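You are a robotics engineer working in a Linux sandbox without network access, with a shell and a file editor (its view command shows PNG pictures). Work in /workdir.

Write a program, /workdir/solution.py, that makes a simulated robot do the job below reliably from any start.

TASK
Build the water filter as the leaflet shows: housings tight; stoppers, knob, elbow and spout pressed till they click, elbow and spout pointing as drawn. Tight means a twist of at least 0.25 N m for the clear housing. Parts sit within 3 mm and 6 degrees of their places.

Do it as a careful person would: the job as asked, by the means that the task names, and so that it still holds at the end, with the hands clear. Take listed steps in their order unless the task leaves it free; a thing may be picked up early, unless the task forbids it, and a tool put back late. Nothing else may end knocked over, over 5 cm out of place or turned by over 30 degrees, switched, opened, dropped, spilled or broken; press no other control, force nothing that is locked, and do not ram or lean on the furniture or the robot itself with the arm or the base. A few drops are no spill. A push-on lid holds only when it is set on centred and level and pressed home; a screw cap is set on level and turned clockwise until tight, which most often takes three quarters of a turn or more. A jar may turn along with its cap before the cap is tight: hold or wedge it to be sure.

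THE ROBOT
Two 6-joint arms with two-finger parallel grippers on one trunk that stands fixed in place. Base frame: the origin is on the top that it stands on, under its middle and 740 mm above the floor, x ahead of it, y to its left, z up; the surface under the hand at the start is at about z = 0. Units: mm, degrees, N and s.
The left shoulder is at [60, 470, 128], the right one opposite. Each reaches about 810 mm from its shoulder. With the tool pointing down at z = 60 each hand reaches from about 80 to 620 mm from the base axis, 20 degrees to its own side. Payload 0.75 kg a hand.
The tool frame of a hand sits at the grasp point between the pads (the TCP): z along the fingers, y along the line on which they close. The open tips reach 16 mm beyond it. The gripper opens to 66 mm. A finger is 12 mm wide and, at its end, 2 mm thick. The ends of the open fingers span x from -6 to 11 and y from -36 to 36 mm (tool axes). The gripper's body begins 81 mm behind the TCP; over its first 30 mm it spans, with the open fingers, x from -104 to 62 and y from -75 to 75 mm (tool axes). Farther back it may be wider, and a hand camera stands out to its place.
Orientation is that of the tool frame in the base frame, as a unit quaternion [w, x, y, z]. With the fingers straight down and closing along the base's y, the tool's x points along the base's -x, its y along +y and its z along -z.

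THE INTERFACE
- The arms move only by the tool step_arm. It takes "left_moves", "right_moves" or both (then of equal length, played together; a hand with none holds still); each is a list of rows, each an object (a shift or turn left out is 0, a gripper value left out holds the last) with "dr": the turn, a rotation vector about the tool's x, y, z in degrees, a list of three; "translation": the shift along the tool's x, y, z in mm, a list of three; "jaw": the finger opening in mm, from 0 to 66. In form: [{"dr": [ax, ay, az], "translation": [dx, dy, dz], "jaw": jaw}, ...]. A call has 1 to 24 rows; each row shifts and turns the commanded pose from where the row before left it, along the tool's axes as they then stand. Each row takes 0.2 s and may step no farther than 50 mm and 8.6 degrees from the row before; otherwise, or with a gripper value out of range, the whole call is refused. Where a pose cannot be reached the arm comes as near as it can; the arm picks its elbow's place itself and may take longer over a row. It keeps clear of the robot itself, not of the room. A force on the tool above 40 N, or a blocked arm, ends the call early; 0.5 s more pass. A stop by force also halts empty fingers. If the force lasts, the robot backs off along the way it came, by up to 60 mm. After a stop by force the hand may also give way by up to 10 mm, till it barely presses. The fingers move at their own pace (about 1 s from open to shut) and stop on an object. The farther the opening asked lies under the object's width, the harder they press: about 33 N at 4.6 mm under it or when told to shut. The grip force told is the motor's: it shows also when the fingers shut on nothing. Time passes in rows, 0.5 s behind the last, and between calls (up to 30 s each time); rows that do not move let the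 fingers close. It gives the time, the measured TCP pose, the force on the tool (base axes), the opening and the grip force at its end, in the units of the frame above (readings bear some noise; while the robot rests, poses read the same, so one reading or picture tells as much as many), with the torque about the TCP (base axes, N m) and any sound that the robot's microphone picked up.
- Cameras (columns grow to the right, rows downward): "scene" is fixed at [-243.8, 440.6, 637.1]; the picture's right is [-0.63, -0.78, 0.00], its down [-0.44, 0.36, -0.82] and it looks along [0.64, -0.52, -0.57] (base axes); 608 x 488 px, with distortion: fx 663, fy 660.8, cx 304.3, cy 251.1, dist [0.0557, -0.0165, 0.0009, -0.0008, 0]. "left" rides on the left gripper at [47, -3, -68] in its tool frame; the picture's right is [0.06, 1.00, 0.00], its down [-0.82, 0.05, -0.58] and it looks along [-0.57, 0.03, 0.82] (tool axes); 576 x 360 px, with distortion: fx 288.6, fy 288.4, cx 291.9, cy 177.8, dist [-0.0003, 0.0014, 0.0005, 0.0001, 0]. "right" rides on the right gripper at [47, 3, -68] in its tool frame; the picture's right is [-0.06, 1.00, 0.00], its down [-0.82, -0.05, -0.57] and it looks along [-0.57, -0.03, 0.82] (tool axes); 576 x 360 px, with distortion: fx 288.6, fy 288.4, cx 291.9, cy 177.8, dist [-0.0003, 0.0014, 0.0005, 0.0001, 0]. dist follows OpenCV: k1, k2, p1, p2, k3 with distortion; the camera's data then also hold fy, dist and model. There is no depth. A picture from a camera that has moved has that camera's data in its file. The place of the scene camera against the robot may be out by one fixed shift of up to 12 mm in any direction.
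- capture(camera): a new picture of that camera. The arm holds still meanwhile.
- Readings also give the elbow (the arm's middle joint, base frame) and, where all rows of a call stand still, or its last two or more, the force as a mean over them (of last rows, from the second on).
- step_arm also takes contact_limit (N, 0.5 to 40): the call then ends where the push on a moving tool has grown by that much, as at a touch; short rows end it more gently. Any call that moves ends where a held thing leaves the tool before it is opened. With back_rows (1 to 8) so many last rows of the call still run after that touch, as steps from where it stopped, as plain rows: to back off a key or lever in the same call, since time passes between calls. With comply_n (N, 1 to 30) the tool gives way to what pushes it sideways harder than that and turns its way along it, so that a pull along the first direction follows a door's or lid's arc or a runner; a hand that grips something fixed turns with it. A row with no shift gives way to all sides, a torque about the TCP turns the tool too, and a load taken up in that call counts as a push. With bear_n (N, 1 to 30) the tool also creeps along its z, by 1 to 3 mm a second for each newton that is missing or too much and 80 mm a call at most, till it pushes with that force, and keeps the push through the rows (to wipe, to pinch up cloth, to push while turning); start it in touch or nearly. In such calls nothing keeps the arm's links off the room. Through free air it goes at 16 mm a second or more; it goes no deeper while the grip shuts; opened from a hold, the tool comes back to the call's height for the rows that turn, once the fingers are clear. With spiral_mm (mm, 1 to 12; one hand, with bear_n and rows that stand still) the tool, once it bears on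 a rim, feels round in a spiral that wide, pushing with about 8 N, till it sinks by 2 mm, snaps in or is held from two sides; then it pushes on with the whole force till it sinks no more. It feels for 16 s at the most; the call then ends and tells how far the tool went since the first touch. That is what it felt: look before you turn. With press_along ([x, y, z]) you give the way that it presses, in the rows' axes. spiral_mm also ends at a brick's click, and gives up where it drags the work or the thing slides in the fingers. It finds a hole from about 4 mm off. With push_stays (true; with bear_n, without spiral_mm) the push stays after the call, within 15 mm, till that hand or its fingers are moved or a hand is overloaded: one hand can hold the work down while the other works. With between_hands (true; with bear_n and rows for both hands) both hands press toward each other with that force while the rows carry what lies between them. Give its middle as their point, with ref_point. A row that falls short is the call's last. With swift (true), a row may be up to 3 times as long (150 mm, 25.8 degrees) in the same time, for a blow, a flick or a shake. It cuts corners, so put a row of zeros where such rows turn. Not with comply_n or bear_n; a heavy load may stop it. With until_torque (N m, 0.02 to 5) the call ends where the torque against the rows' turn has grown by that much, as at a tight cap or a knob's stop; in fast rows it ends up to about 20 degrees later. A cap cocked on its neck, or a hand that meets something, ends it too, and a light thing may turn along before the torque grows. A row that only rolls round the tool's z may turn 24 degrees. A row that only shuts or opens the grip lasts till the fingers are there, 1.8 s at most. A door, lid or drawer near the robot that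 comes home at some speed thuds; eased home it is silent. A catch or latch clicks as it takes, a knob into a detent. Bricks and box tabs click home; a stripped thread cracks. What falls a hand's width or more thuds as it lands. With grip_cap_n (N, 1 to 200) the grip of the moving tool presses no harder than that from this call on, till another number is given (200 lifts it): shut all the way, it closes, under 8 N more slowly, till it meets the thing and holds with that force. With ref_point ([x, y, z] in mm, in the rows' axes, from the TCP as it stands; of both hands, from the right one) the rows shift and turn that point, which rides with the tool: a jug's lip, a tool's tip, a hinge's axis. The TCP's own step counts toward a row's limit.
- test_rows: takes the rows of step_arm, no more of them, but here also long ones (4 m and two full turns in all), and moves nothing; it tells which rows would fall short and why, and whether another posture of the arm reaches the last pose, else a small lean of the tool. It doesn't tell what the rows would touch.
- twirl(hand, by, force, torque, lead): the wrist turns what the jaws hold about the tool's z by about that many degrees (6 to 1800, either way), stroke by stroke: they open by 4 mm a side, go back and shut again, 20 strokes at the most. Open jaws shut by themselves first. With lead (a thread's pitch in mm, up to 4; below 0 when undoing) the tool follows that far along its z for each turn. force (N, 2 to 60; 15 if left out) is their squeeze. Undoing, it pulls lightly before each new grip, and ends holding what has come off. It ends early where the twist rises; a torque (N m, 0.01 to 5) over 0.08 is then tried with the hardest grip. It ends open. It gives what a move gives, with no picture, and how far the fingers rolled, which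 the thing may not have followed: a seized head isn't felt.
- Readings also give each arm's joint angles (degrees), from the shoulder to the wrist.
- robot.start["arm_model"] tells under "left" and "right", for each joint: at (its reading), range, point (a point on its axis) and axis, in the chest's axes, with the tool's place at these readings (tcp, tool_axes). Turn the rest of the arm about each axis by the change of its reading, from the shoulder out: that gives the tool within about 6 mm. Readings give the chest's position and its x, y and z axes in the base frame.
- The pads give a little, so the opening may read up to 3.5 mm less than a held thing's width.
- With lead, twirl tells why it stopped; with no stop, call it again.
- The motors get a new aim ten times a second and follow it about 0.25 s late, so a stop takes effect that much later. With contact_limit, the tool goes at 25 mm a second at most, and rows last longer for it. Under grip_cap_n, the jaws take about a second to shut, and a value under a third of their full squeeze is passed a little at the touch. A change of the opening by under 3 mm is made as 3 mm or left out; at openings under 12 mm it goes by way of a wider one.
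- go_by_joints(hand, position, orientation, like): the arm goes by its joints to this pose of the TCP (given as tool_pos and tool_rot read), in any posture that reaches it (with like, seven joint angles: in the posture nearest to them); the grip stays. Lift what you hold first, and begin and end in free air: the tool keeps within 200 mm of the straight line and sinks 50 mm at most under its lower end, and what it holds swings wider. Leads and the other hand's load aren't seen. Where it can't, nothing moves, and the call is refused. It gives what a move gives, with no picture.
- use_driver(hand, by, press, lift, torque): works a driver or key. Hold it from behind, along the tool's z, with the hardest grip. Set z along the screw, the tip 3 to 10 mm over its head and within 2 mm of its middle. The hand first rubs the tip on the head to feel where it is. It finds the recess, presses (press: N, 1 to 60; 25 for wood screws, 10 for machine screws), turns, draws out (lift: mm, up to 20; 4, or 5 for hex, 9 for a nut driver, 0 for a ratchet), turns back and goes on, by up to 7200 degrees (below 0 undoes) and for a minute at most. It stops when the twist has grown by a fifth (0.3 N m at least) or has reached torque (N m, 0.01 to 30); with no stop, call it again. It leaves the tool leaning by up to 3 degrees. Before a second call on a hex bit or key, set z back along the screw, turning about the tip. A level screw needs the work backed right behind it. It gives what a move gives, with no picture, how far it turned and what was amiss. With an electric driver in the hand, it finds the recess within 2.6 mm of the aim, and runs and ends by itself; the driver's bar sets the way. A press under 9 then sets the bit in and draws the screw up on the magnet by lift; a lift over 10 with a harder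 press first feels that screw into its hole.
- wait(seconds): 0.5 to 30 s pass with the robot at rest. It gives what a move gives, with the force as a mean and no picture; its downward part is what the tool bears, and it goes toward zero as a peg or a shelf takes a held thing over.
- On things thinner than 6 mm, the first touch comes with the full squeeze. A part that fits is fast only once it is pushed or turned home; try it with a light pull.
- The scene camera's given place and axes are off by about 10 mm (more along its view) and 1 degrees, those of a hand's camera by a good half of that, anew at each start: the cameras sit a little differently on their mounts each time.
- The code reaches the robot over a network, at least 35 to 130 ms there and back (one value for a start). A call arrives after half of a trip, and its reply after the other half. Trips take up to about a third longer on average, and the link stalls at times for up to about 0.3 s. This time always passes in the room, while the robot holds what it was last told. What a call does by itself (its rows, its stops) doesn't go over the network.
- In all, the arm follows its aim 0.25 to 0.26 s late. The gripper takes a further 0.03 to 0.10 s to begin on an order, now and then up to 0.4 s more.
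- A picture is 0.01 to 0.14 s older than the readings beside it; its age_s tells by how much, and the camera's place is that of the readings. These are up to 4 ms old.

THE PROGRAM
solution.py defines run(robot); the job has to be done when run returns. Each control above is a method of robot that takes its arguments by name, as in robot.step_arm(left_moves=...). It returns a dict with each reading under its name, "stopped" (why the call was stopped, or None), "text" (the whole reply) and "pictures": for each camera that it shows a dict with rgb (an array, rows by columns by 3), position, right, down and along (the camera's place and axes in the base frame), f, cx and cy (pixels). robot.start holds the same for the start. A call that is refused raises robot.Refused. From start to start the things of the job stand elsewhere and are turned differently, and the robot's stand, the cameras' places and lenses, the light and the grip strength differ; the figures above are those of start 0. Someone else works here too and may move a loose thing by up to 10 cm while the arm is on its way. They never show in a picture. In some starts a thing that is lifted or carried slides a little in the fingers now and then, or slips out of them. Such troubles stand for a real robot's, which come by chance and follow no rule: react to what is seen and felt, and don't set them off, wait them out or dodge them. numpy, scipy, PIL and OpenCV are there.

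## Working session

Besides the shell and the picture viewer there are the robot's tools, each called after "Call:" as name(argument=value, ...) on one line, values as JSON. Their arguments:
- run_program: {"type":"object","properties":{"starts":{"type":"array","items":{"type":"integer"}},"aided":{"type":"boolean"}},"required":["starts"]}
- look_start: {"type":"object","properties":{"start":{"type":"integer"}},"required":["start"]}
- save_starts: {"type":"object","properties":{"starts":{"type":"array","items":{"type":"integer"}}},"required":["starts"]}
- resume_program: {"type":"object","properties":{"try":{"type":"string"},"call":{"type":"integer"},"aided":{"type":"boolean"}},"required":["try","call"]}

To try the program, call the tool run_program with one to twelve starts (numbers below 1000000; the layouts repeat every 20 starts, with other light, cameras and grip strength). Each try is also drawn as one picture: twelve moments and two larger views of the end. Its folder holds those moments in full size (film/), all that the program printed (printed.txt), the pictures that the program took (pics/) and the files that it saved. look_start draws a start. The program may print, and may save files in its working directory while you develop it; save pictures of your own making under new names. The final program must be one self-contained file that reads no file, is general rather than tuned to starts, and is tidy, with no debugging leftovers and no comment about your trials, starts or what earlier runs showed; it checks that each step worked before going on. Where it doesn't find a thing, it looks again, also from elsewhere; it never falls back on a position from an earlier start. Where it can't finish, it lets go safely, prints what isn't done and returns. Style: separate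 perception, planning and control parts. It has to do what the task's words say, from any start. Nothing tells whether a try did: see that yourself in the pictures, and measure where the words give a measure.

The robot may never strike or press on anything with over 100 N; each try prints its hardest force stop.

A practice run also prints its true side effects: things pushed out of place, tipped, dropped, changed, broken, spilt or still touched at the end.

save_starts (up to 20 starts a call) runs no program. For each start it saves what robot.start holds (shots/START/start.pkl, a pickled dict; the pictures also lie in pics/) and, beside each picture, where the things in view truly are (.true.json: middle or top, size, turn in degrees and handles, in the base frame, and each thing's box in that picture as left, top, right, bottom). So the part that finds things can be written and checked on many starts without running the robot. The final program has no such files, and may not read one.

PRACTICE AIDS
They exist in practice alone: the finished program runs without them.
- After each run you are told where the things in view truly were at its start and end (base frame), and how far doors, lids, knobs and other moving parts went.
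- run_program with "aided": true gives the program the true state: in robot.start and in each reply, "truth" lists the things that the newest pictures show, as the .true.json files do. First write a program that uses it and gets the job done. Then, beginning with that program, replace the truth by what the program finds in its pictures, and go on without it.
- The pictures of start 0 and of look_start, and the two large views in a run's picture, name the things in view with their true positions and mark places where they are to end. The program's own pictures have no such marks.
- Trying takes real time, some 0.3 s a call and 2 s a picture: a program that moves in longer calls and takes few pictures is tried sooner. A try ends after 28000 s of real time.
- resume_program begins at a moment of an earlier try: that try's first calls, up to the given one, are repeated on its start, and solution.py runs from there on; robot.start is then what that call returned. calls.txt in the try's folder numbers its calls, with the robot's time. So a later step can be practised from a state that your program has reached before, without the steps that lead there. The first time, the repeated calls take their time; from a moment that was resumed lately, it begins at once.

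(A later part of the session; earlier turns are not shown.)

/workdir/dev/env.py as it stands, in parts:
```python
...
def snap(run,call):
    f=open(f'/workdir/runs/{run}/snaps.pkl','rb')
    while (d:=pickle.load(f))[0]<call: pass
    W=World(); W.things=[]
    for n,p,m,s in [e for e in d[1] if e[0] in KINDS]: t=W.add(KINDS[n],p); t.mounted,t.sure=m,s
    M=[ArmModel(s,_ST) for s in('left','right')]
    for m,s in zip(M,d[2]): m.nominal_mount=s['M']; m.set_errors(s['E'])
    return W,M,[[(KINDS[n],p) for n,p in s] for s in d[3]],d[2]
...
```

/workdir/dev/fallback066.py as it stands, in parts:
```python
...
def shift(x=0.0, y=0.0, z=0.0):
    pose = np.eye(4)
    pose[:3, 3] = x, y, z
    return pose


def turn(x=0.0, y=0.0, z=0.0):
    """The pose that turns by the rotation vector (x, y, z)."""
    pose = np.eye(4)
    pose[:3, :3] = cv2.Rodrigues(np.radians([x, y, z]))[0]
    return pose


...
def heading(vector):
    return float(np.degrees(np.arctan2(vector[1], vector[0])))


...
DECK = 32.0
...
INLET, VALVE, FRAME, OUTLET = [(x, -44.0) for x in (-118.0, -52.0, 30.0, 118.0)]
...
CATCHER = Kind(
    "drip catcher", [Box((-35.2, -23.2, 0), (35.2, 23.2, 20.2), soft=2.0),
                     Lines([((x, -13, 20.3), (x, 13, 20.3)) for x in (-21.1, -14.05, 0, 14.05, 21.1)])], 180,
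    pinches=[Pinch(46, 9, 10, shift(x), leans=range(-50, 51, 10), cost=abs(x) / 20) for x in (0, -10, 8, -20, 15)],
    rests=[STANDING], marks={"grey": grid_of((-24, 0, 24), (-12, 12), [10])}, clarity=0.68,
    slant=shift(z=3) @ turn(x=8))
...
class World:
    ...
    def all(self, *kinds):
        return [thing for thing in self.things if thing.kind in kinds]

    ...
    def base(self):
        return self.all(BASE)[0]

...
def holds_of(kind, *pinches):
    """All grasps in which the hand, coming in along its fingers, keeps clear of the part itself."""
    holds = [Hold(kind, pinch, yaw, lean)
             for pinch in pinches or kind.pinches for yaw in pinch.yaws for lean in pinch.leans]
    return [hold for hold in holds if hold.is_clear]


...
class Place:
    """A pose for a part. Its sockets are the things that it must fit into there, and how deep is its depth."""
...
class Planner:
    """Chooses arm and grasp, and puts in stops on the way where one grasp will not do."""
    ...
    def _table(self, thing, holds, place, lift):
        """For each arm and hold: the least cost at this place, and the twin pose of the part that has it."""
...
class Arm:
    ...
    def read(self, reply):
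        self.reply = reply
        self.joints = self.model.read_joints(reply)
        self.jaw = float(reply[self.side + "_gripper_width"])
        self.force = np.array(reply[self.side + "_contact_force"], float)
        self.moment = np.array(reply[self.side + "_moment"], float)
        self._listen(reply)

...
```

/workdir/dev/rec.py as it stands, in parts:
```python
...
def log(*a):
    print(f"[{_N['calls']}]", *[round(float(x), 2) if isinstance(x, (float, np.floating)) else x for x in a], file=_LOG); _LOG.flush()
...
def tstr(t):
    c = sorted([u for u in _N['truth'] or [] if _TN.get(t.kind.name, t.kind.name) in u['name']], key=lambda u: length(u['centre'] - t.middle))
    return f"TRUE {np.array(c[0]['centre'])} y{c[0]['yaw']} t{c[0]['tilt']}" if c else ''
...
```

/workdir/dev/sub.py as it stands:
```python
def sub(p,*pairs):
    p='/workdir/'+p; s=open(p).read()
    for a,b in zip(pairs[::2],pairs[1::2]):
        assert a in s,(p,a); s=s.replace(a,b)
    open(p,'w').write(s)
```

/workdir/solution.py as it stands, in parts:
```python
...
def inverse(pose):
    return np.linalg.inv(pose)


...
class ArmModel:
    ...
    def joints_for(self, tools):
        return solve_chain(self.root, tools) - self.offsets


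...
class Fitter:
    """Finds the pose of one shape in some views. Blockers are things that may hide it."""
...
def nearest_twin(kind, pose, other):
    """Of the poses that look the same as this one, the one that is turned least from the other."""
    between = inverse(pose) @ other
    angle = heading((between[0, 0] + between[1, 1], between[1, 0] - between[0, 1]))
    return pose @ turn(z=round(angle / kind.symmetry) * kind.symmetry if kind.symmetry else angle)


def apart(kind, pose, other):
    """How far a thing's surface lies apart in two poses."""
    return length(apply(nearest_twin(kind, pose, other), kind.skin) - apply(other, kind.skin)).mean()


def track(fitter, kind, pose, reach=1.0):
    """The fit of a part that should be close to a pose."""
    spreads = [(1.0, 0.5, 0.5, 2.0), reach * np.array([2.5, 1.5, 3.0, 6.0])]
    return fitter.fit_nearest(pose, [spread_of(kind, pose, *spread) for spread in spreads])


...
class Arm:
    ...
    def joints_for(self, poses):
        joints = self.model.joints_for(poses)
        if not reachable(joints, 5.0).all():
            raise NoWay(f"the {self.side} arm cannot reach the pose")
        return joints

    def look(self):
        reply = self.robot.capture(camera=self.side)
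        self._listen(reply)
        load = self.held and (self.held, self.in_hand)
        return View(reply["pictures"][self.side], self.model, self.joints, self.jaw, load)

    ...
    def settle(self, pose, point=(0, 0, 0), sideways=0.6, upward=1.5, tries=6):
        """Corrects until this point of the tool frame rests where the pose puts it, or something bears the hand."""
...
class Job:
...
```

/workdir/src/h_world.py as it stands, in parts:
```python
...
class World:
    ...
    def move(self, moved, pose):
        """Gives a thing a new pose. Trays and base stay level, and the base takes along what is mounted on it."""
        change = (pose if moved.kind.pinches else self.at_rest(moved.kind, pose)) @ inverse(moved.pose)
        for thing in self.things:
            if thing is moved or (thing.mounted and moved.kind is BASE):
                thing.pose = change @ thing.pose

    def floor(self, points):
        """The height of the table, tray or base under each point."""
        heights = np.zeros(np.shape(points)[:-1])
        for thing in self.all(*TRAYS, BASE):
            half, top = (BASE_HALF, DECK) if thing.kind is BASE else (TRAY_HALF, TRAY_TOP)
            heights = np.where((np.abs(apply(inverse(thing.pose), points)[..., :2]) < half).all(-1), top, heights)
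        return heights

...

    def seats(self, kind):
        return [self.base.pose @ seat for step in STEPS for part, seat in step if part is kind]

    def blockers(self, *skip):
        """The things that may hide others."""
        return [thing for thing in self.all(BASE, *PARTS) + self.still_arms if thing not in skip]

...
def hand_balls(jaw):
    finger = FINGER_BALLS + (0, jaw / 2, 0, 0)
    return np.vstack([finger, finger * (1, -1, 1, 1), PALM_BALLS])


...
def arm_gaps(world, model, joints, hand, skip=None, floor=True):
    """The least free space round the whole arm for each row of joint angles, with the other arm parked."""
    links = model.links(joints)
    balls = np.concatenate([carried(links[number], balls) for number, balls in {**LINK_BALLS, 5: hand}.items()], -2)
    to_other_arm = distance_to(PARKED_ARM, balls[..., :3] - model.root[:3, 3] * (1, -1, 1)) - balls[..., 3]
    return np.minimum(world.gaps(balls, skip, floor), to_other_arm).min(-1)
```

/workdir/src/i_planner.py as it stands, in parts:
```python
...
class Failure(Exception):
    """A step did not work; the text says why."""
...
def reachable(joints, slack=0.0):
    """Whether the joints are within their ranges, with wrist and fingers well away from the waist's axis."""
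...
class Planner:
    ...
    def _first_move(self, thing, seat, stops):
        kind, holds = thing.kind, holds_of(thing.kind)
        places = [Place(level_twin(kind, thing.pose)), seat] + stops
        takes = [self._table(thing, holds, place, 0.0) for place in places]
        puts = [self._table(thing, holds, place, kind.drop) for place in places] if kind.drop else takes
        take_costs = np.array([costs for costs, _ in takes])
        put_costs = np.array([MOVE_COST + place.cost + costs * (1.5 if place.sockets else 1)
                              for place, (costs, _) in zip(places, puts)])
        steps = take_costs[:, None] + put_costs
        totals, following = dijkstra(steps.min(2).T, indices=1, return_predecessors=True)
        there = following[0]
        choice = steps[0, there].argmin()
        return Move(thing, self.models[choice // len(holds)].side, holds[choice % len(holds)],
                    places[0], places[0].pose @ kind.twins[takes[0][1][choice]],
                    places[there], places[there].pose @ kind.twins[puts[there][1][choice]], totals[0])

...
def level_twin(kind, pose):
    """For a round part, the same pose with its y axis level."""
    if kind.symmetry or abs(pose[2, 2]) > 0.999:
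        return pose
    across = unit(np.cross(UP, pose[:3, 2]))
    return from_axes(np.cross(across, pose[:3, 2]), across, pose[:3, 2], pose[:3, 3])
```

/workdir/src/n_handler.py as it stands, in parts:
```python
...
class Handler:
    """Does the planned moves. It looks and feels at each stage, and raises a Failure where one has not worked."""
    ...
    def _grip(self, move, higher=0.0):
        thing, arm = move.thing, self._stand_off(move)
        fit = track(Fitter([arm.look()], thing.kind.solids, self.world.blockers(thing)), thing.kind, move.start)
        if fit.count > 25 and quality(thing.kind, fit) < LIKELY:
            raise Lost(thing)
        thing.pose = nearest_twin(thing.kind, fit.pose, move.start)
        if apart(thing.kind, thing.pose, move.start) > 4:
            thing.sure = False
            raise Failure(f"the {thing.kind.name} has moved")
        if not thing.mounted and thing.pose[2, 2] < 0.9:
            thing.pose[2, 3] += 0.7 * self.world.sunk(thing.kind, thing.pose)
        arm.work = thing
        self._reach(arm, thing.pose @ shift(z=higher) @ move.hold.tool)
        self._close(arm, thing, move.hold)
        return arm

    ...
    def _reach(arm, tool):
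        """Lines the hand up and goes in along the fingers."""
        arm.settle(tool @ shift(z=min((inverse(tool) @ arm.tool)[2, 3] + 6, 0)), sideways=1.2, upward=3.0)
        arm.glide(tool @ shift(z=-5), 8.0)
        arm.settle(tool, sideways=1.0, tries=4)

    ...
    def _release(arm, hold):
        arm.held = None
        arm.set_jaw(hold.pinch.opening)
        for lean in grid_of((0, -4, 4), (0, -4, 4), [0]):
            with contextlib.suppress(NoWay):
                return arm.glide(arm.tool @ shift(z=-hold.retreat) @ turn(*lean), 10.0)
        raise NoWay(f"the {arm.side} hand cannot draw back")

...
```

View /workdir/view/b.jpg

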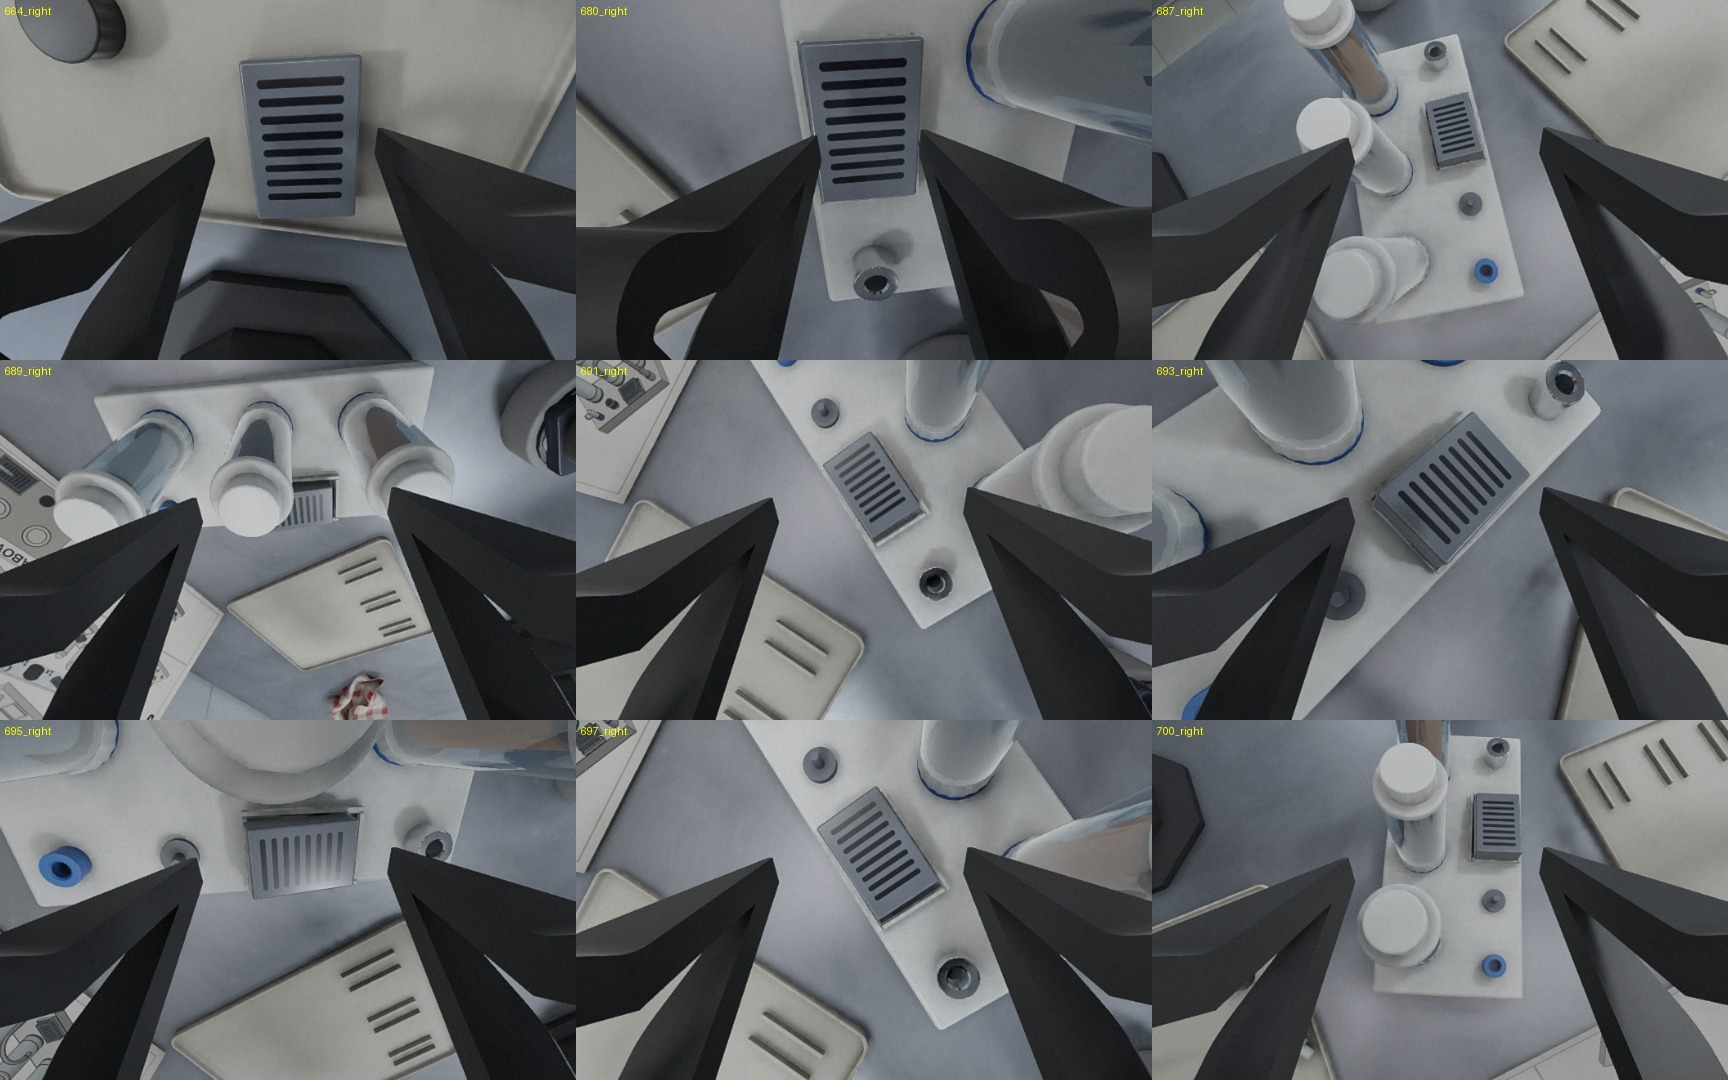

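```bash
cd /workdir && cat src/k_arm.py; ls runs/*/snaps.pkl | tail -60 | tr '\n' ' '; ls dev/exp_*
```

```text
# =============================================================================
# Control, part one: moving one soft arm to true poses.
# =============================================================================

JOINT_STIFFNESS = np.radians([150.0, 350.0, 250.0, 40.0, 55.0, 12.0])
JAW_OPEN, JAW_SHUT = 66.0, 1.5
BORNE = 22.0


class Stopped(Failure):
    """A motion did not get to its end."""


class Stiff(Stopped):
    """A turn ended because the twist against it grew."""


class Arm:
    """Sends rows to one arm, keeps track of what it was told and closes the loop on its readings."""

    def __init__(self, robot, side):
        self.robot, self.side = robot, side
        self.model = ArmModel(side, robot.start)
        self.work, self.held, self.hold = None, None, None
        self.sag = np.zeros(6)
        self.read(robot.start)
        self._forget_command()

    def read(self, reply):
        self.reply = reply
        self.joints = self.model.read_joints(reply)
        self.jaw = float(reply[self.side + "_gripper_width"])
        self.force = np.array(reply[self.side + "_contact_force"], float)
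        self.moment = np.array(reply[self.side + "_moment"], float)
        self._listen(reply)

    def _listen(self, reply):
        """A click at any moment tells that the part that this arm works on has gone home."""
        heard = " ".join(line for line in reply.get("text", "").splitlines() if line.startswith("heard"))
        if self.work and self.work.kind.clicks and ("snap" in heard or "click" in heard):
            self.work.clicked = True

    def _forget_command(self):
        self.command = self.model.nominal_tool(self.joints)
        self.goal, self.leaning = self.joints.copy(), np.zeros(6)

    @property
    def aim(self):
        return solve_chain(self.model.nominal_root, self.command)

    @property
    def play(self):
        """How far friction lets each joint lag; at the shoulder it grows with the reach."""
        reach = length(self.model.links(self.goal)[4][:2, 3] - self.model.root[:2, 3])
        return np.array([0.09, 0.0014 * reach, 0.27, 0.06, 0.08, 0.06])

    @property
    def tool(self):
        return self.model.tool(self.joints)

    @property
    def in_hand(self):
        """The pose of the held part in the tool frame."""
        return inverse(self.hold.tool)

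    @property
    def balls(self):
        """The hand and what it holds, for keeping clear of things."""
        load = [as_balls(apply(self.in_hand, self.held.kind.skin), 2.0)] if self.held else []
        return np.vstack([hand_balls(self.jaw)] + load)

    def joints_for(self, poses):
        joints = self.model.joints_for(poses)
        if not reachable(joints, 5.0).all():
            raise NoWay(f"the {self.side} arm cannot reach the pose")
        return joints

    def look(self):
        reply = self.robot.capture(camera=self.side)
        self._listen(reply)
        load = self.held and (self.held, self.in_hand)
        return View(reply["pictures"][self.side], self.model, self.joints, self.jaw, load)

    def send(self, rows, **options):
        for first in range(0, len(rows), 24):
            self.read(self.robot.step_arm(**{self.side + "_moves": rows[first:first + 24]}, **options))
            stopped = self.reply["stopped"] or ("out of reach" if "out of reach" in self.reply["text"] else None)
            if stopped:
                self._forget_command()
                if "torque grew" in stopped:
                    raise Stiff(stopped)
                self.sag = np.zeros(6)
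            if self.held and ("left the tool" in self.reply["text"] or self.jaw < JAW_SHUT):
                self._report_slip()
            if stopped:
                raise Stopped(f"the {self.side} arm stopped: {stopped}")

    def _report_slip(self):
        """Feels whether the fingers are empty, or have caught the part again in another place."""
        thing, self.held = self.held, None
        self.set_jaw(0)
        if self.jaw > JAW_SHUT:
            self.held, self.hold.is_known = thing, False
            raise Stopped(f"the {thing.kind.name} has slipped in the fingers")
        thing.pose = self.tool @ self.in_hand
        thing.pose[2, 3] -= apply(thing.pose, thing.kind.skin)[:, 2].min()
        raise Lost(thing)

    def drive(self, aims, step, least=1, **options):
        """Leads the command through these joint angles. The robot takes rows to a tenth."""
        aims, rows = np.clip(aims, np.maximum(self.model.limits[:, 0], JOINTS_LOW - 6), self.model.limits[:, 1]), []
        for here, there in zip([self.aim, *aims], aims):
            probe = self.model.nominal_tool(np.linspace(here, there, 7))
            moves = np.array([to_vector(inverse(a) @ b) for a, b in zip(probe, probe[1:])])
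            count = 6 * max(length(moves[:, :3]).max() / step, length(moves[:, 3:]).max() / min(7.8, step))
            for pose in self.model.nominal_tool(np.linspace(here, there, max(least, int(np.ceil(count))) + 1)[1:]):
                move = np.round(to_vector(inverse(self.command) @ pose), 1)
                self.command = self.command @ from_vector(move)
                rows.append({"translation": move[:3].tolist(), "dr": move[3:].tolist()})
        self.send(rows, **options)

    def follow(self, path, step=35.0, learn=0.6, **options):
        """Goes through joint angles, leading each joint by its sag and play, and learns the sag."""
        aims, last = [], self.joints
        for goal in path:
            self.leaning = np.clip(self.leaning + (goal - last) / 0.12, -1, 1)
            aims.append(goal + self.sag + self.play * self.leaning)
            self.goal = last = goal
        self.drive(aims, step, **options)
        self.sag += learn * np.clip(self.goal - self.joints, -1.5, 1.5)

    def glide(self, pose, step=15.0, learn=0.6):
        """Goes to a true pose in a straight line."""
        start = self.model.tool(self.goal)
        move = to_vector(inverse(start) @ pose)
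        count = max(1, int(np.ceil(max(length(move[:3]) / (0.9 * step), length(move[3:]) / 6.5))))
        poses = np.array([blend(start, pose, (k + 1) / count) for k in range(count)])
        self.follow(self.joints_for(poses), step, learn)

    def bear(self, pose, force, point=(0, 0, 0)):
        """Holds a pose while this point of the tool frame pushes with a force, given in base axes."""
        self.goal = self.joints_for(pose)
        levers = np.degrees(joint_motions(self.model.links(self.goal), shift(*apply(pose, point)))[:3]) / 1000
        strain = levers.T @ force / JOINT_STIFFNESS
        self.leaning = np.clip(self.leaning + strain / 0.2, -1, 1)
        self.drive([self.goal + self.sag + self.play * self.leaning + strain], 4.0, 2)

    def ease(self):
        """Stops pushing, and stays where the hand is."""
        with contextlib.suppress(Stopped, NoWay):
            self.bear(self.tool, np.zeros(3))

    def settle(self, pose, point=(0, 0, 0), sideways=0.6, upward=1.5, tries=6):
        """Corrects until this point of the tool frame rests where the pose puts it, or something bears the hand."""
        for _ in range(tries):
            miss = apply(pose, point) - apply(self.tool, point)
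            if length(miss[:2]) < sideways and abs(miss[2]) < upward and length(turn_of(inverse(pose) @ self.tool)) < 1:
                break
            self.glide(pose)
            if self.force[2] > BORNE:
                break

    def set_jaw(self, opening, force=None):
        for _ in range(3):
            with contextlib.suppress(Stopped):
                return self.send([{"jaw": float(opening)}], **({} if force is None else {"grip_cap_n": force}))
        raise Stopped(f"the {self.side} hand's fingers are held up")
runs/057_start262/snaps.pkl runs/057_start268/snaps.pkl runs/057_start270/snaps.pkl runs/057_start274/snaps.pkl runs/058_start154/snaps.pkl runs/058_start268/snaps.pkl runs/058_start270/snaps.pkl runs/058_start280/snaps.pkl runs/058_start281/snaps.pkl runs/058_start288/snaps.pkl runs/058_start290/snaps.pkl runs/058_start294/snaps.pkl runs/059_start302/snaps.pkl runs/059_start303/snaps.pkl runs/059_start304/snaps.pkl runs/059_start305/snaps.pkl runs/059_start306/snaps.pkl runs/059_start307/snaps.pkl runs/059_start309/snaps.pkl runs/059_start311/snaps.pkl runs/060_start312/snaps.pkl runs/060_start313/snaps.pkl runs/060_start315/snaps.pkl runs/060_start316/snaps.pkl runs/060_start317/snaps.pkl runs/060_start318/snaps.pkl runs/060_start319/snaps.pkl runs/060_start321/snaps.pkl runs/062_start300/snaps.pkl runs/062_start301/snaps.pkl runs/062_start308/snaps.pkl runs/062_start310/snaps.pkl runs/062_start314/snaps.pkl runs/062_start320/snaps.pkl runs/063_start350/snaps.pkl runs/063_start351/snaps.pkl runs/063_start352/snaps.pkl runs/063_start353/snaps.pkl runs/063_start354/snaps.pkl runs/063_start355/snaps.pkl runs/063_start356/snaps.pkl runs/063_start357/snaps.pkl runs/064_start351/snaps.pkl runs/065_start351/snaps.pkl runs/066_start358/snaps.pkl runs/066_start359/snaps.pkl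 runs/066_start360/snaps.pkl runs/066_start361/snaps.pkl runs/066_start362/snaps.pkl runs/066_start363/snaps.pkl runs/066_start370/snaps.pkl runs/066_start371/snaps.pkl runs/067_start384/snaps.pkl runs/067_start385/snaps.pkl runs/067_start386/snaps.pkl runs/067_start387/snaps.pkl runs/067_start388/snaps.pkl runs/067_start389/snaps.pkl runs/067_start390/snaps.pkl runs/067_start391/snaps.pkl dev/exp_askew.py
dev/exp_caught.py
dev/exp_drop.py
dev/exp_hous.py
dev/exp_last.py
dev/exp_late.py
dev/exp_slid.py
dev/exp_spout.py
```

```bash
cd /workdir && cat dev/exp_late.py; grep -n "def nearest_twin" -A14 src/*.py; grep -n "def apart" -A8 src/*.py; cat src/m_scout.py | sed -n 1,125p; cat > /tmp/c1.py <<'E'
exec(open('/workdir/dev/env.py').read())
def catcher_snap(run):
    f=open(f'/workdir/runs/{run}/snaps.pkl','rb')
    while True:
        d=pickle.load(f)
        if not d[3][3]: return d[0]
for run in ['067_start384','066_start361','067_start386']:
    W,M,steps,_=snap(run,catcher_snap(run)); P=Planner(W,M); c=W.all(CATCHER)[0]
    seat=W.base.pose@shift(*FRAME,DECK)
    for nm,p in [('as in 501',shift(-4.2,0,3.5)@turn(y=5)),('tipped',shift(-4.2,0,3.5)@turn(y=5)@turn(x=8))]:
        c.pose=seat@p; costs,_=P._table(c,holds_of(CATCHER),Place(c.pose),0.0)
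        print(run,round(heading(W.base.pose[:3,0])),nm,(costs<1e5).sum(),costs.min().round(1))
E
python3 /tmp/c1.py
```

```text
_build = Job.build
def _late(job):
    for kind, seat in job.open_steps[3]: job.world.add(kind, job.world.base.pose @ seat @ shift(z=-9)).mounted = True
    del job.open_steps[:4]
    _build(job)
Job.build = _late
src/g_finder.py:145:def nearest_twin(kind, pose, other):
src/g_finder.py-146-    """Of the poses that look the same as this one, the one that is turned least from the other."""
src/g_finder.py-147-    between = inverse(pose) @ other
src/g_finder.py-148-    angle = heading((between[0, 0] + between[1, 1], between[1, 0] - between[0, 1]))
src/g_finder.py-149-    return pose @ turn(z=round(angle / kind.symmetry) * kind.symmetry if kind.symmetry else angle)
src/g_finder.py-150-
src/g_finder.py-151-
src/g_finder.py-152-def apart(kind, pose, other):
src/g_finder.py-153-    """How far a thing's surface lies apart in two poses."""
src/g_finder.py-154-    return length(apply(nearest_twin(kind, pose, other), kind.skin) - apply(other, kind.skin)).mean()
src/g_finder.py-155-
src/g_finder.py-156-
src/g_finder.py-157-def track(fitter, kind, pose, reach=1.0):
src/g_finder.py-158-    """The fit of a part that should be close to a pose."""
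src/g_finder.py-159-    spreads = [(1.0, 0.5, 0.5, 2.0), reach * np.array([2.5, 1.5, 3.0, 6.0])]
src/g_finder.py:152:def apart(kind, pose, other):
src/g_finder.py-153-    """How far a thing's surface lies apart in two poses."""
src/g_finder.py-154-    return length(apply(nearest_twin(kind, pose, other), kind.skin) - apply(other, kind.skin)).mean()
src/g_finder.py-155-
src/g_finder.py-156-
src/g_finder.py-157-def track(fitter, kind, pose, reach=1.0):
src/g_finder.py-158-    """The fit of a part that should be close to a pose."""
src/g_finder.py-159-    spreads = [(1.0, 0.5, 0.5, 2.0), reach * np.array([2.5, 1.5, 3.0, 6.0])]
src/g_finder.py-160-    return fitter.fit_nearest(pose, [spread_of(kind, pose, *spread) for spread in spreads])


# =============================================================================
# Control, part two: looking round the table.
# =============================================================================

TABLE_MIDDLE = np.array([330.0, -80.0, 30.0])
BASE_LOOKS = [(310, 40, 0, 60), (300, 20, 20, -80), (300, 10, -20, 120), (300, 10, 0, -140), (300, 50, 10, -20)]
TRAY_LOOKS = [(340, 0, 20, 100), (340, 0, -20, -100), (330, 30, 0, 0)]
CONTENTS = {LEFT_TRAY: [*CARTRIDGES, RING, STOPPER], RIGHT_TRAY: [HOUSING, CATCHER, KNOB, SPOUT, ELBOW]}
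SMALL_PARTS = [STOPPER, ELBOW]
SEARCH_DISTANCE, SEARCH_RADIUS = 330.0, 200.0


def regions_round(point):
    """Middles of regions that cover the table, from this point outward."""
    middles = grid_of((130, 330, 530), range(-620, 621, 248), [20])
    return [np.r_[point[:2], 20.0], *middles[np.argsort(length(middles - point))]]


class Survey:
    """The first look round: it finds the base, the trays and the parts, and calibrates the arms on them."""

    def __init__(self, rig):
        self.rig, self.world = rig, rig.world
        self.calibration = Calibration(rig.models)
        self.views = []

    def run(self):
        for side, kind, sense in (("left", LEFT_TRAY, 1), ("right", RIGHT_TRAY, -1)):
            self._circle(side, BASE, TABLE_MIDDLE, BASE_LOOKS)
            first = len(self.views)
            tray = self._circle(side, kind, TABLE_MIDDLE + (35, 320 * sense, 0), TRAY_LOOKS)
            for part in CONTENTS[kind]:
                self._gather(part, self.views[first:], tray.middle, 210)
        for tray in self.world.all(*TRAYS):
            self._complete(tray)
        self._sight_all()
        for tray in self.world.all(*TRAYS):
            self._orient(tray)
        self.world.mark_explored()

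    def _orient(self, tray):
        """A tray looks much the same turned round. The parts on its racks tell which way it stands."""
        def miss(pose):
            return min(length(apply(pose, racks) - thing.pose[:3, 3]).min() for kind, (owner, racks) in RACKS.items()
                       if owner is tray.kind for thing in self.world.all(kind))

        tray.pose = min(tray.pose, tray.pose @ turn(z=180), key=miss)

    def _complete(self, tray):
        """Looks farther and farther from a tray for the parts that were not seen on it."""
        for centre in regions_round(tray.middle + 60 * unit(TABLE_MIDDLE - tray.middle)):
            missing = [kind for kind in CONTENTS[tray.kind] if len(self.world.all(kind)) < PARTS.count(kind)]
            if not missing:
                return
            views = self.rig.views_of(centre, SEARCH_DISTANCE)
            self.views += views
            for kind in missing:
                self._gather(kind, views, centre, SEARCH_RADIUS)
        raise Failure(f"a {missing[0].name} is not on the table")

    def _look(self, side, target, wish):
        view = self.rig.look_at(side, target, wish)
        self.views.append(view)
        if self.calibration.finger_sightings(view.model) < 5:
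            self._sight_fingers(view)
        return view

    def _circle(self, side, kind, region, wishes):
        """Finds the base or a tray from high up, then looks at it from all sides."""
        known = self.world.all(kind)
        for number, offset in enumerate([(0, 0, 0), (0, 130, 0), (0, -130, 0), (-100, 0, 0), (80, 0, 0)]):
            target = (known[0].middle if known else region) + offset
            view = self._look(side, target, (450, 15, 0, 40 * number))
            fits = Finder(self.world, kind, [view], *known).find(
                target, 220, doubt=functools.partial(self.calibration.camera_doubt, view))
            if fits and self.calibration.finger_sightings(view.model):
                break
        else:
            raise Failure(f"the {kind.name} or the {side} hand's fingers are not in sight")
        thing = known[0] if known else self._enter(kind, self.world.at_rest(kind, fits[0].pose))
        self.calibration.add_sighting(view, thing, fits[0], 0.2)
        self._solve()
        for wish in wishes:
            view = self._look(side, thing.middle + 20 * UP, wish)
            for other in self.world.all(BASE, kind):
                self._sight(view, other, wide=True)
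                self._solve()
        return thing

    def _enter(self, kind, pose):
        """Adds a thing. Those that stand on a floor tell the calibration what is level."""
        rest = self.world.at_rest(kind, pose)
        thing = self.world.add(kind, pose)
        if is_upright(rest) and is_upright(pose) and abs(rest[2, 3] - pose[2, 3]) < 9:
            self.calibration.add_thing(thing, rest, spread_of(kind, rest, 50, 1.0 if kind in TRAYS else 0.3, 0.03, 15))
        else:
            self.calibration.add_thing(thing, pose, spread_of(kind, pose, 10, 5, 4, 6))
        return thing

    def _gather(self, kind, views, centre, radius):
        """Finds as many parts of this kind as are still missing."""
        missing = PARTS.count(kind) - len(self.world.all(kind))
        finder = Finder(self.world, kind, views)
        for fit in finder.find(centre, radius, missing, LIKELY if kind in SMALL_PARTS else FOUND) if missing else []:
            thing = self._enter(kind, fit.pose)
            thing.sure = kind not in SMALL_PARTS or (quality(kind, fit) > SURE and is_upright(fit.pose))
            for view in views:
                self._sight(view, thing)
            self._solve()

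    def _sight_fingers(self, view):
        fit = FingerFitter(view).find(self.calibration.doubt(view, None))
        if fit:
            self.calibration.add_sighting(view, None, fit)
            self._solve()

    def _sight(self, view, thing, wide=False):
        fitter = Fitter([view], thing.kind.solids, self.world.blockers(thing))
        if wide:
            fit = fitter.fit(thing.pose, 2 * self.calibration.doubt(view, thing))
        else:
            fit = fitter.fit(thing.pose, spread_of(thing.kind, thing.pose, 1.5, 1.0, 0.7, 2), 0)
        if fit.score > FOUND * thing.kind.clarity and fit.count >= (20 if thing.kind.pinches else 80):
067_start384 -116 as in 501 0 1000000.0
067_start384 -116 tipped 14 1.3
066_start361 153 as in 501 0 1000000.0
066_start361 153 tipped 27 1.2
067_start386 5 as in 501 0 1000000.0
067_start386 5 tipped 15 1.2
```

```bash
cd /workdir && cat > /tmp/c2.py <<'E'
exec(open('/tmp/c1.py').read().split('for run in')[0])
run=sys.argv[1]
W,M,steps,_=snap(run,catcher_snap(run)); P=Planner(W,M); c=W.all(CATCHER)[0]
seat=W.base.pose@shift(*FRAME,DECK)
for dx,dy,yaw in [(0,5,0),(0,10,0),(0,15,0),(0,-5,0),(0,-12,0),(10,0,0),(-10,0,0),(-20,5,0),(20,5,0),(0,0,10),(0,0,-10),(0,0,25),(0,0,-25),(0,5,45),(0,5,-45),(0,10,90),(5,5,-8),(-5,5,8)]:
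    out=[]
    for tip in (0,8,12,16):
        c.pose=seat@shift(dx,dy,4.5)@turn(x=tip)@turn(z=yaw); costs,_=P._table(c,holds_of(CATCHER),Place(c.pose),0.0)
        out.append(f"{(costs<1e5).sum():3d}/{min(99,costs.min()):4.1f}")
    print(run[-3:],(dx,dy,yaw),*out)
E
python3 /tmp/c2.py 067_start384 > /tmp/o1 & python3 /tmp/c2.py 067_start386 > /tmp/o2; wait; paste /tmp/o1 /tmp/o2; sed -n 125,190p src/m_scout.py; grep -n "def track_in_hand" -A22 src/g_finder.py
```

```text
384 (0, 5, 0)   0/99.0   5/ 3.8  23/ 4.9  85/ 6.0	386 (0, 5, 0)   0/99.0   7/ 3.8  20/ 4.7  47/ 6.0
384 (0, 10, 0)   0/99.0   0/99.0   8/ 2.4  36/ 2.8	386 (0, 10, 0)   0/99.0   0/99.0   8/ 2.1  29/ 2.7
384 (0, 15, 0)   0/99.0   0/99.0   5/ 4.8  13/ 1.2	386 (0, 15, 0)   0/99.0   0/99.0   5/ 5.3  13/ 1.1
384 (0, -5, 0)   0/99.0  29/ 0.8  92/ 0.6 102/ 0.6	386 (0, -5, 0)   0/99.0  31/ 0.4  50/ 0.5  54/ 0.5
384 (0, -12, 0)   3/ 3.0  90/ 0.3  94/ 0.3 105/ 0.4	386 (0, -12, 0)   8/ 2.4  52/ 0.3  54/ 0.2  54/ 0.3
384 (10, 0, 0)   0/99.0   7/ 1.2  46/ 1.7  96/ 1.8	386 (10, 0, 0)   0/99.0  10/ 1.1  33/ 1.6  50/ 1.8
384 (-10, 0, 0)   0/99.0  13/ 1.8  77/ 1.8 100/ 1.8	386 (-10, 0, 0)   0/99.0  12/ 1.5  46/ 1.6  52/ 1.8
384 (-20, 5, 0)   0/99.0   5/ 3.5  28/ 4.4  91/ 3.5	386 (-20, 5, 0)   0/99.0   5/ 2.9  21/ 4.6  48/ 3.6
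384 (20, 5, 0)   0/99.0   4/ 3.1  13/ 5.1  62/ 3.7	386 (20, 5, 0)   0/99.0   5/ 2.8  11/ 5.0  36/ 3.6
384 (0, 0, 10)   2/ 5.0  30/ 1.7  84/ 1.3  88/ 1.4	386 (0, 0, 10)   2/ 5.2  26/ 1.9  51/ 1.2  51/ 1.3
384 (0, 0, -10)   0/99.0  48/ 1.1  58/ 1.3  80/ 1.4	386 (0, 0, -10)   1/ 5.9  48/ 1.1  53/ 1.3  56/ 1.4
384 (0, 0, 25)  55/ 1.0  82/ 1.4  94/ 1.1  81/ 1.2	386 (0, 0, 25)  28/ 1.2  43/ 1.4  55/ 1.1  41/ 1.1
384 (0, 0, -25)  24/ 2.1  56/ 1.3  61/ 1.2  73/ 1.1	386 (0, 0, -25)  25/ 1.6  55/ 1.2  54/ 1.1  54/ 1.1
384 (0, 5, 45)  62/ 0.7  84/ 0.6 101/ 0.5 101/ 0.7	386 (0, 5, 45)  22/ 0.7  28/ 0.8  11/ 0.7  14/ 0.8
384 (0, 5, -45)  40/ 0.9  55/ 0.6  55/ 0.5  55/ 0.5	386 (0, 5, -45)  40/ 0.9  55/ 0.6  56/ 0.5  56/ 0.5
384 (0, 10, 90)  43/ 0.5  43/ 0.5  41/ 0.5  41/ 0.4	386 (0, 10, 90)  42/ 0.5  51/ 0.5  51/ 0.5  51/ 0.3
384 (5, 5, -8)   0/99.0   8/ 2.4  41/ 3.2  63/ 3.5	386 (5, 5, -8)   0/99.0   8/ 2.2  39/ 3.1  52/ 3.5
384 (-5, 5, 8)   0/99.0  18/ 2.7  37/ 2.9  87/ 3.1	386 (-5, 5, 8)   0/99.0  14/ 3.0  33/ 2.9  50/ 3.1
        if fit.score > FOUND * thing.kind.clarity and fit.count >= (20 if thing.kind.pinches else 80):
            self.calibration.add_sighting(view, thing, fit, 0.15 if thing.kind in (*TRAYS, HOUSING, ELBOW) else 1.0)

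    def _sight_all(self):
        """Measures everything anew, now that it is known what hides what."""
        self.calibration.forget_things()
        for view in self.views:
            for thing in self.calibration.homes:
                if thing.sure and length(thing.middle - view.pose[:3, 3]) < 560:
                    self._sight(view, thing)
        self._solve()

    def _solve(self):
        self.calibration.solve()
        for view in self.views:
            view.refresh()


class Scout:
    """Looks for things that have been moved or have fallen."""

    def __init__(self, rig):
        self.rig, self.world = rig, rig.world

    def examine(self, thing, seats=()):
        """Takes a close look at where a thing should be, and tells whether it is there.

        For a thing that should be in a seat, the base is measured in the same pictures.
        """
        base, size = self.world.base, length(thing.kind.bounds.high - thing.kind.bounds.low)
        views = self.rig.views_of(thing.middle, 140 + 0.5 * size)
        fits = Finder(self.world, thing.kind, views, thing).find(thing.middle, 30, hints=[thing.pose, *seats])
        thing.sure = bool(fits)
        if fits:
            self.world.move(thing, fits[0].pose)
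        for seat in seats:
            fit = track_socket(Fitter(views, BASE.solids, self.world.blockers(base)), base.pose, seat)
            base.sure = quality(BASE, fit) > FOUND
            if base.sure:
                self.world.move(base, fit.pose)
        return thing.sure

    def search(self, thing):
        """Finds a lost thing: first near its last place, twice, as it may still be on the move, then all over."""
        last, regions = thing.pose, regions_round(thing.middle)
        for centre in regions[:1] + regions:
            views = self.rig.views_of(centre, SEARCH_DISTANCE)
            self._review(views, thing)
            finder = Finder(self.world, thing.kind, views, thing)
            for fit in finder.find(centre, SEARCH_RADIUS, 2, LIKELY, [last, *self.world.seats(thing.kind)]):
                self.world.move(thing, fit.pose)
                if self.examine(thing):
                    return
            self.world.move(thing, last)
        raise GiveUp(f"the {thing.kind.name} is lost")

    def _review(self, views, sought):
        """Follows up the other things in these views that have been pushed aside."""
        for thing in self.world.loose(BASE, *TRAYS, *PARTS):
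            finder = Finder(self.world, thing.kind, views, thing)
            fit = finder.fitter.fit(thing.pose, spread_of(thing.kind, thing.pose, 0.5, 0.3, 0.2, 0.3), 0)
            if thing is not sought and fit.count > 50 and quality(thing.kind, fit) < LIKELY:
                for fit in finder.find(thing.middle, 110, hints=[thing.pose]):
                    self.world.move(thing, fit.pose)
                    thing.sure = thing.kind not in SMALL_PARTS
170:def track_in_hand(view, roll):
171-    """The fit of the held part, which may have slid down or swung between the pads, or rolled by about this much."""
172-    thing, in_hand = view.load
173-    pose, pads = view.tool @ in_hand, view.tool @ shift(PAD_MIDDLE, 0, 8)
174-    firm = spread_about(pads, pose, [0.7, 0.3, 0.7, 0.5, 0.7, 0.5]) + np.diag([0, 0, 0, 0, 0, roll ** 2])
175-    slid = firm + spread_of(thing.kind, pose, 0, 6, 0, 0)
176-    swung = [slid + spread_about(pads, pose, [2.5, 0.3, 2.5, swing / 5, swing, swing / 5]) for swing in (7, 25)]
177-    fitter = Fitter([view], thing.kind.solids, in_hand=True)
178-    fits = [fitter.fit_nearest(pose, [firm, slid, *swung])]
179-    if quality(thing.kind, fits[0]) < 0.75:
180-        for guess in [pads @ turn(y=swing) @ inverse(pads) @ pose for swing in (-60, -40, -20, 20, 40, 60)]:
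181-            fit = fitter.fit(guess, spread_about(pads, guess, [4, 0.3, 4, 2, 8, 2]), 2)
182-            if quality(thing.kind, fit) > 0.95 and fit.count > 80 and colour_match(fitter, thing.kind, fit.pose) > 0.5:
183-                fits.append(fit)
184-    return max(fits, key=lambda fit: quality(thing.kind, fit))
185-
186-
187-def track_roll(fitter, kind, pose):
188-    """The fit of a part that should be at a pose, but may have rolled about its own axis."""
189-    guesses = [pose @ turn(z=roll) for roll in (0, -5, 5, -11, 11, -18, 18)]
190-    fits = [fitter.fit(guess, np.diag(np.square([0.8, 0.8, 2, 0.8, 0.8, 4])), 1) for guess in guesses]
191-    return max(fits, key=lambda fit: quality(kind, fit) + 0.03 * (fit is fits[0]))
192-
```

```bash
cd /workdir && python3 - <<'E'
exec(open('/workdir/dev/sub.py').read())
sub('src/h_world.py', '''    def seats(self, kind):
''', '''    def as_gripped(self, thing):
        """The pose that the pads give a part. A catcher on the base is tipped, for the hand to pass the housings."""
        if thing.kind is not CATCHER or thing.pose[2, 2] < 0.9 or self.floor(thing.middle) < DECK:
            return thing.pose
        pose = inverse(self.base.pose) @ thing.pose
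        tip = np.clip(10 + 0.6 * (pose[1, 3] - FRAME[1]), 0, 15)
        foot = shift(*pose[:2, 3], max(pose[2, 3], DECK + 0.42 * tip))
        return self.base.pose @ foot @ turn(x=tip) @ turn(z=heading(pose[:3, 0]))

    def seats(self, kind):
''')
sub('src/i_planner.py', "places = [Place(level_twin(kind, thing.pose)), seat] + stops", "places = [Place(level_twin(kind, self.world.as_gripped(thing))), seat] + stops")
sub('src/n_handler.py', '''        fit = track(Fitter([arm.look()], thing.kind.solids, self.world.blockers(thing)), thing.kind, move.start)
''', '''        expected = nearest_twin(thing.kind, thing.pose, move.start)
        fit = track(Fitter([arm.look()], thing.kind.solids, self.world.blockers(thing)), thing.kind, expected)
''', '''        thing.pose = nearest_twin(thing.kind, fit.pose, move.start)
        if apart(thing.kind, thing.pose, move.start) > 4:
''', '''        thing.pose = nearest_twin(thing.kind, fit.pose, expected)
        if apart(thing.kind, thing.pose, expected) > 4:
''', '''        arm.work = thing
        self._reach(''', '''        arm.work, thing.pose = thing, self.world.as_gripped(thing)
        self._reach(''')
E
cat > dev/exp_catcher.py <<'E'
_D = dict(on=False, rng=None)
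_within, _lower0, _mount0 = is_within, Handler._lower, Job._mount
def is_within(limits, thing, seat): return False if _D['on'] and thing.kind is CATCHER else _within(limits, thing, seat)
def _dropping(s, arm, target, place):
    thing = arm.held
    if not (_D['on'] and thing.kind is CATCHER and place.sockets): return _lower0(s, arm, target, place)
    _D['on'] = False; r = _D['rng']; B = s.world.base.pose; local = inverse(B) @ target
    for _ in range(200):
        dx, dy, yaw = r.uniform(-9, 9), r.uniform(-8, 8), r.uniform(-7, 7)
        pose = B @ shift(*local[:3, 3]) @ shift(dx, dy, 9) @ turn(x=max(0, 0.8 * dy)) @ turn(z=yaw) @ shift(*-local[:3, 3]) @ local
        tools = np.array([pose @ arm.hold.tool, pose @ arm.hold.tool @ shift(z=-30)]); j = arm.model.joints_for(tools)
        if np.hypot(dx, dy) > 4 and reachable(j).all() and arm_gaps(s.world, arm.model, j, hand_balls(58.0), thing, False).min() > 2.5: break
    log('DROP', dx, dy, yaw); arm.settle(pose); thing.pose = arm.tool @ arm.in_hand; s._release(arm, arm.hold); thing.sure = False
    raise Failure('dropped')
def _often(job, kind, on_base):
    if kind is not CATCHER or _D['rng']: return _mount0(job, kind, on_base)
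    _D['rng'] = np.random.default_rng(int(abs(job.world.base.pose[0, 3]) * 100)); c = job.world.all(CATCHER)[0]
    for k in range(5):
        c.mounted = False; _D['on'] = True; _mount0(job, kind, on_base); log('SEATED', k, tstr(c), tstr(job.world.base)); job.planner.shunned.clear()
Handler._lower, Job._mount = _dropping, _often
E
cp dev/exp_catcher.py dev/exp.py && cp dev/stub.py solution.py && python3 -c "
import os; os.chdir('/tmp'); exec(open('/workdir/solution.py').read()); print('loads')"
```

```text
loads
```

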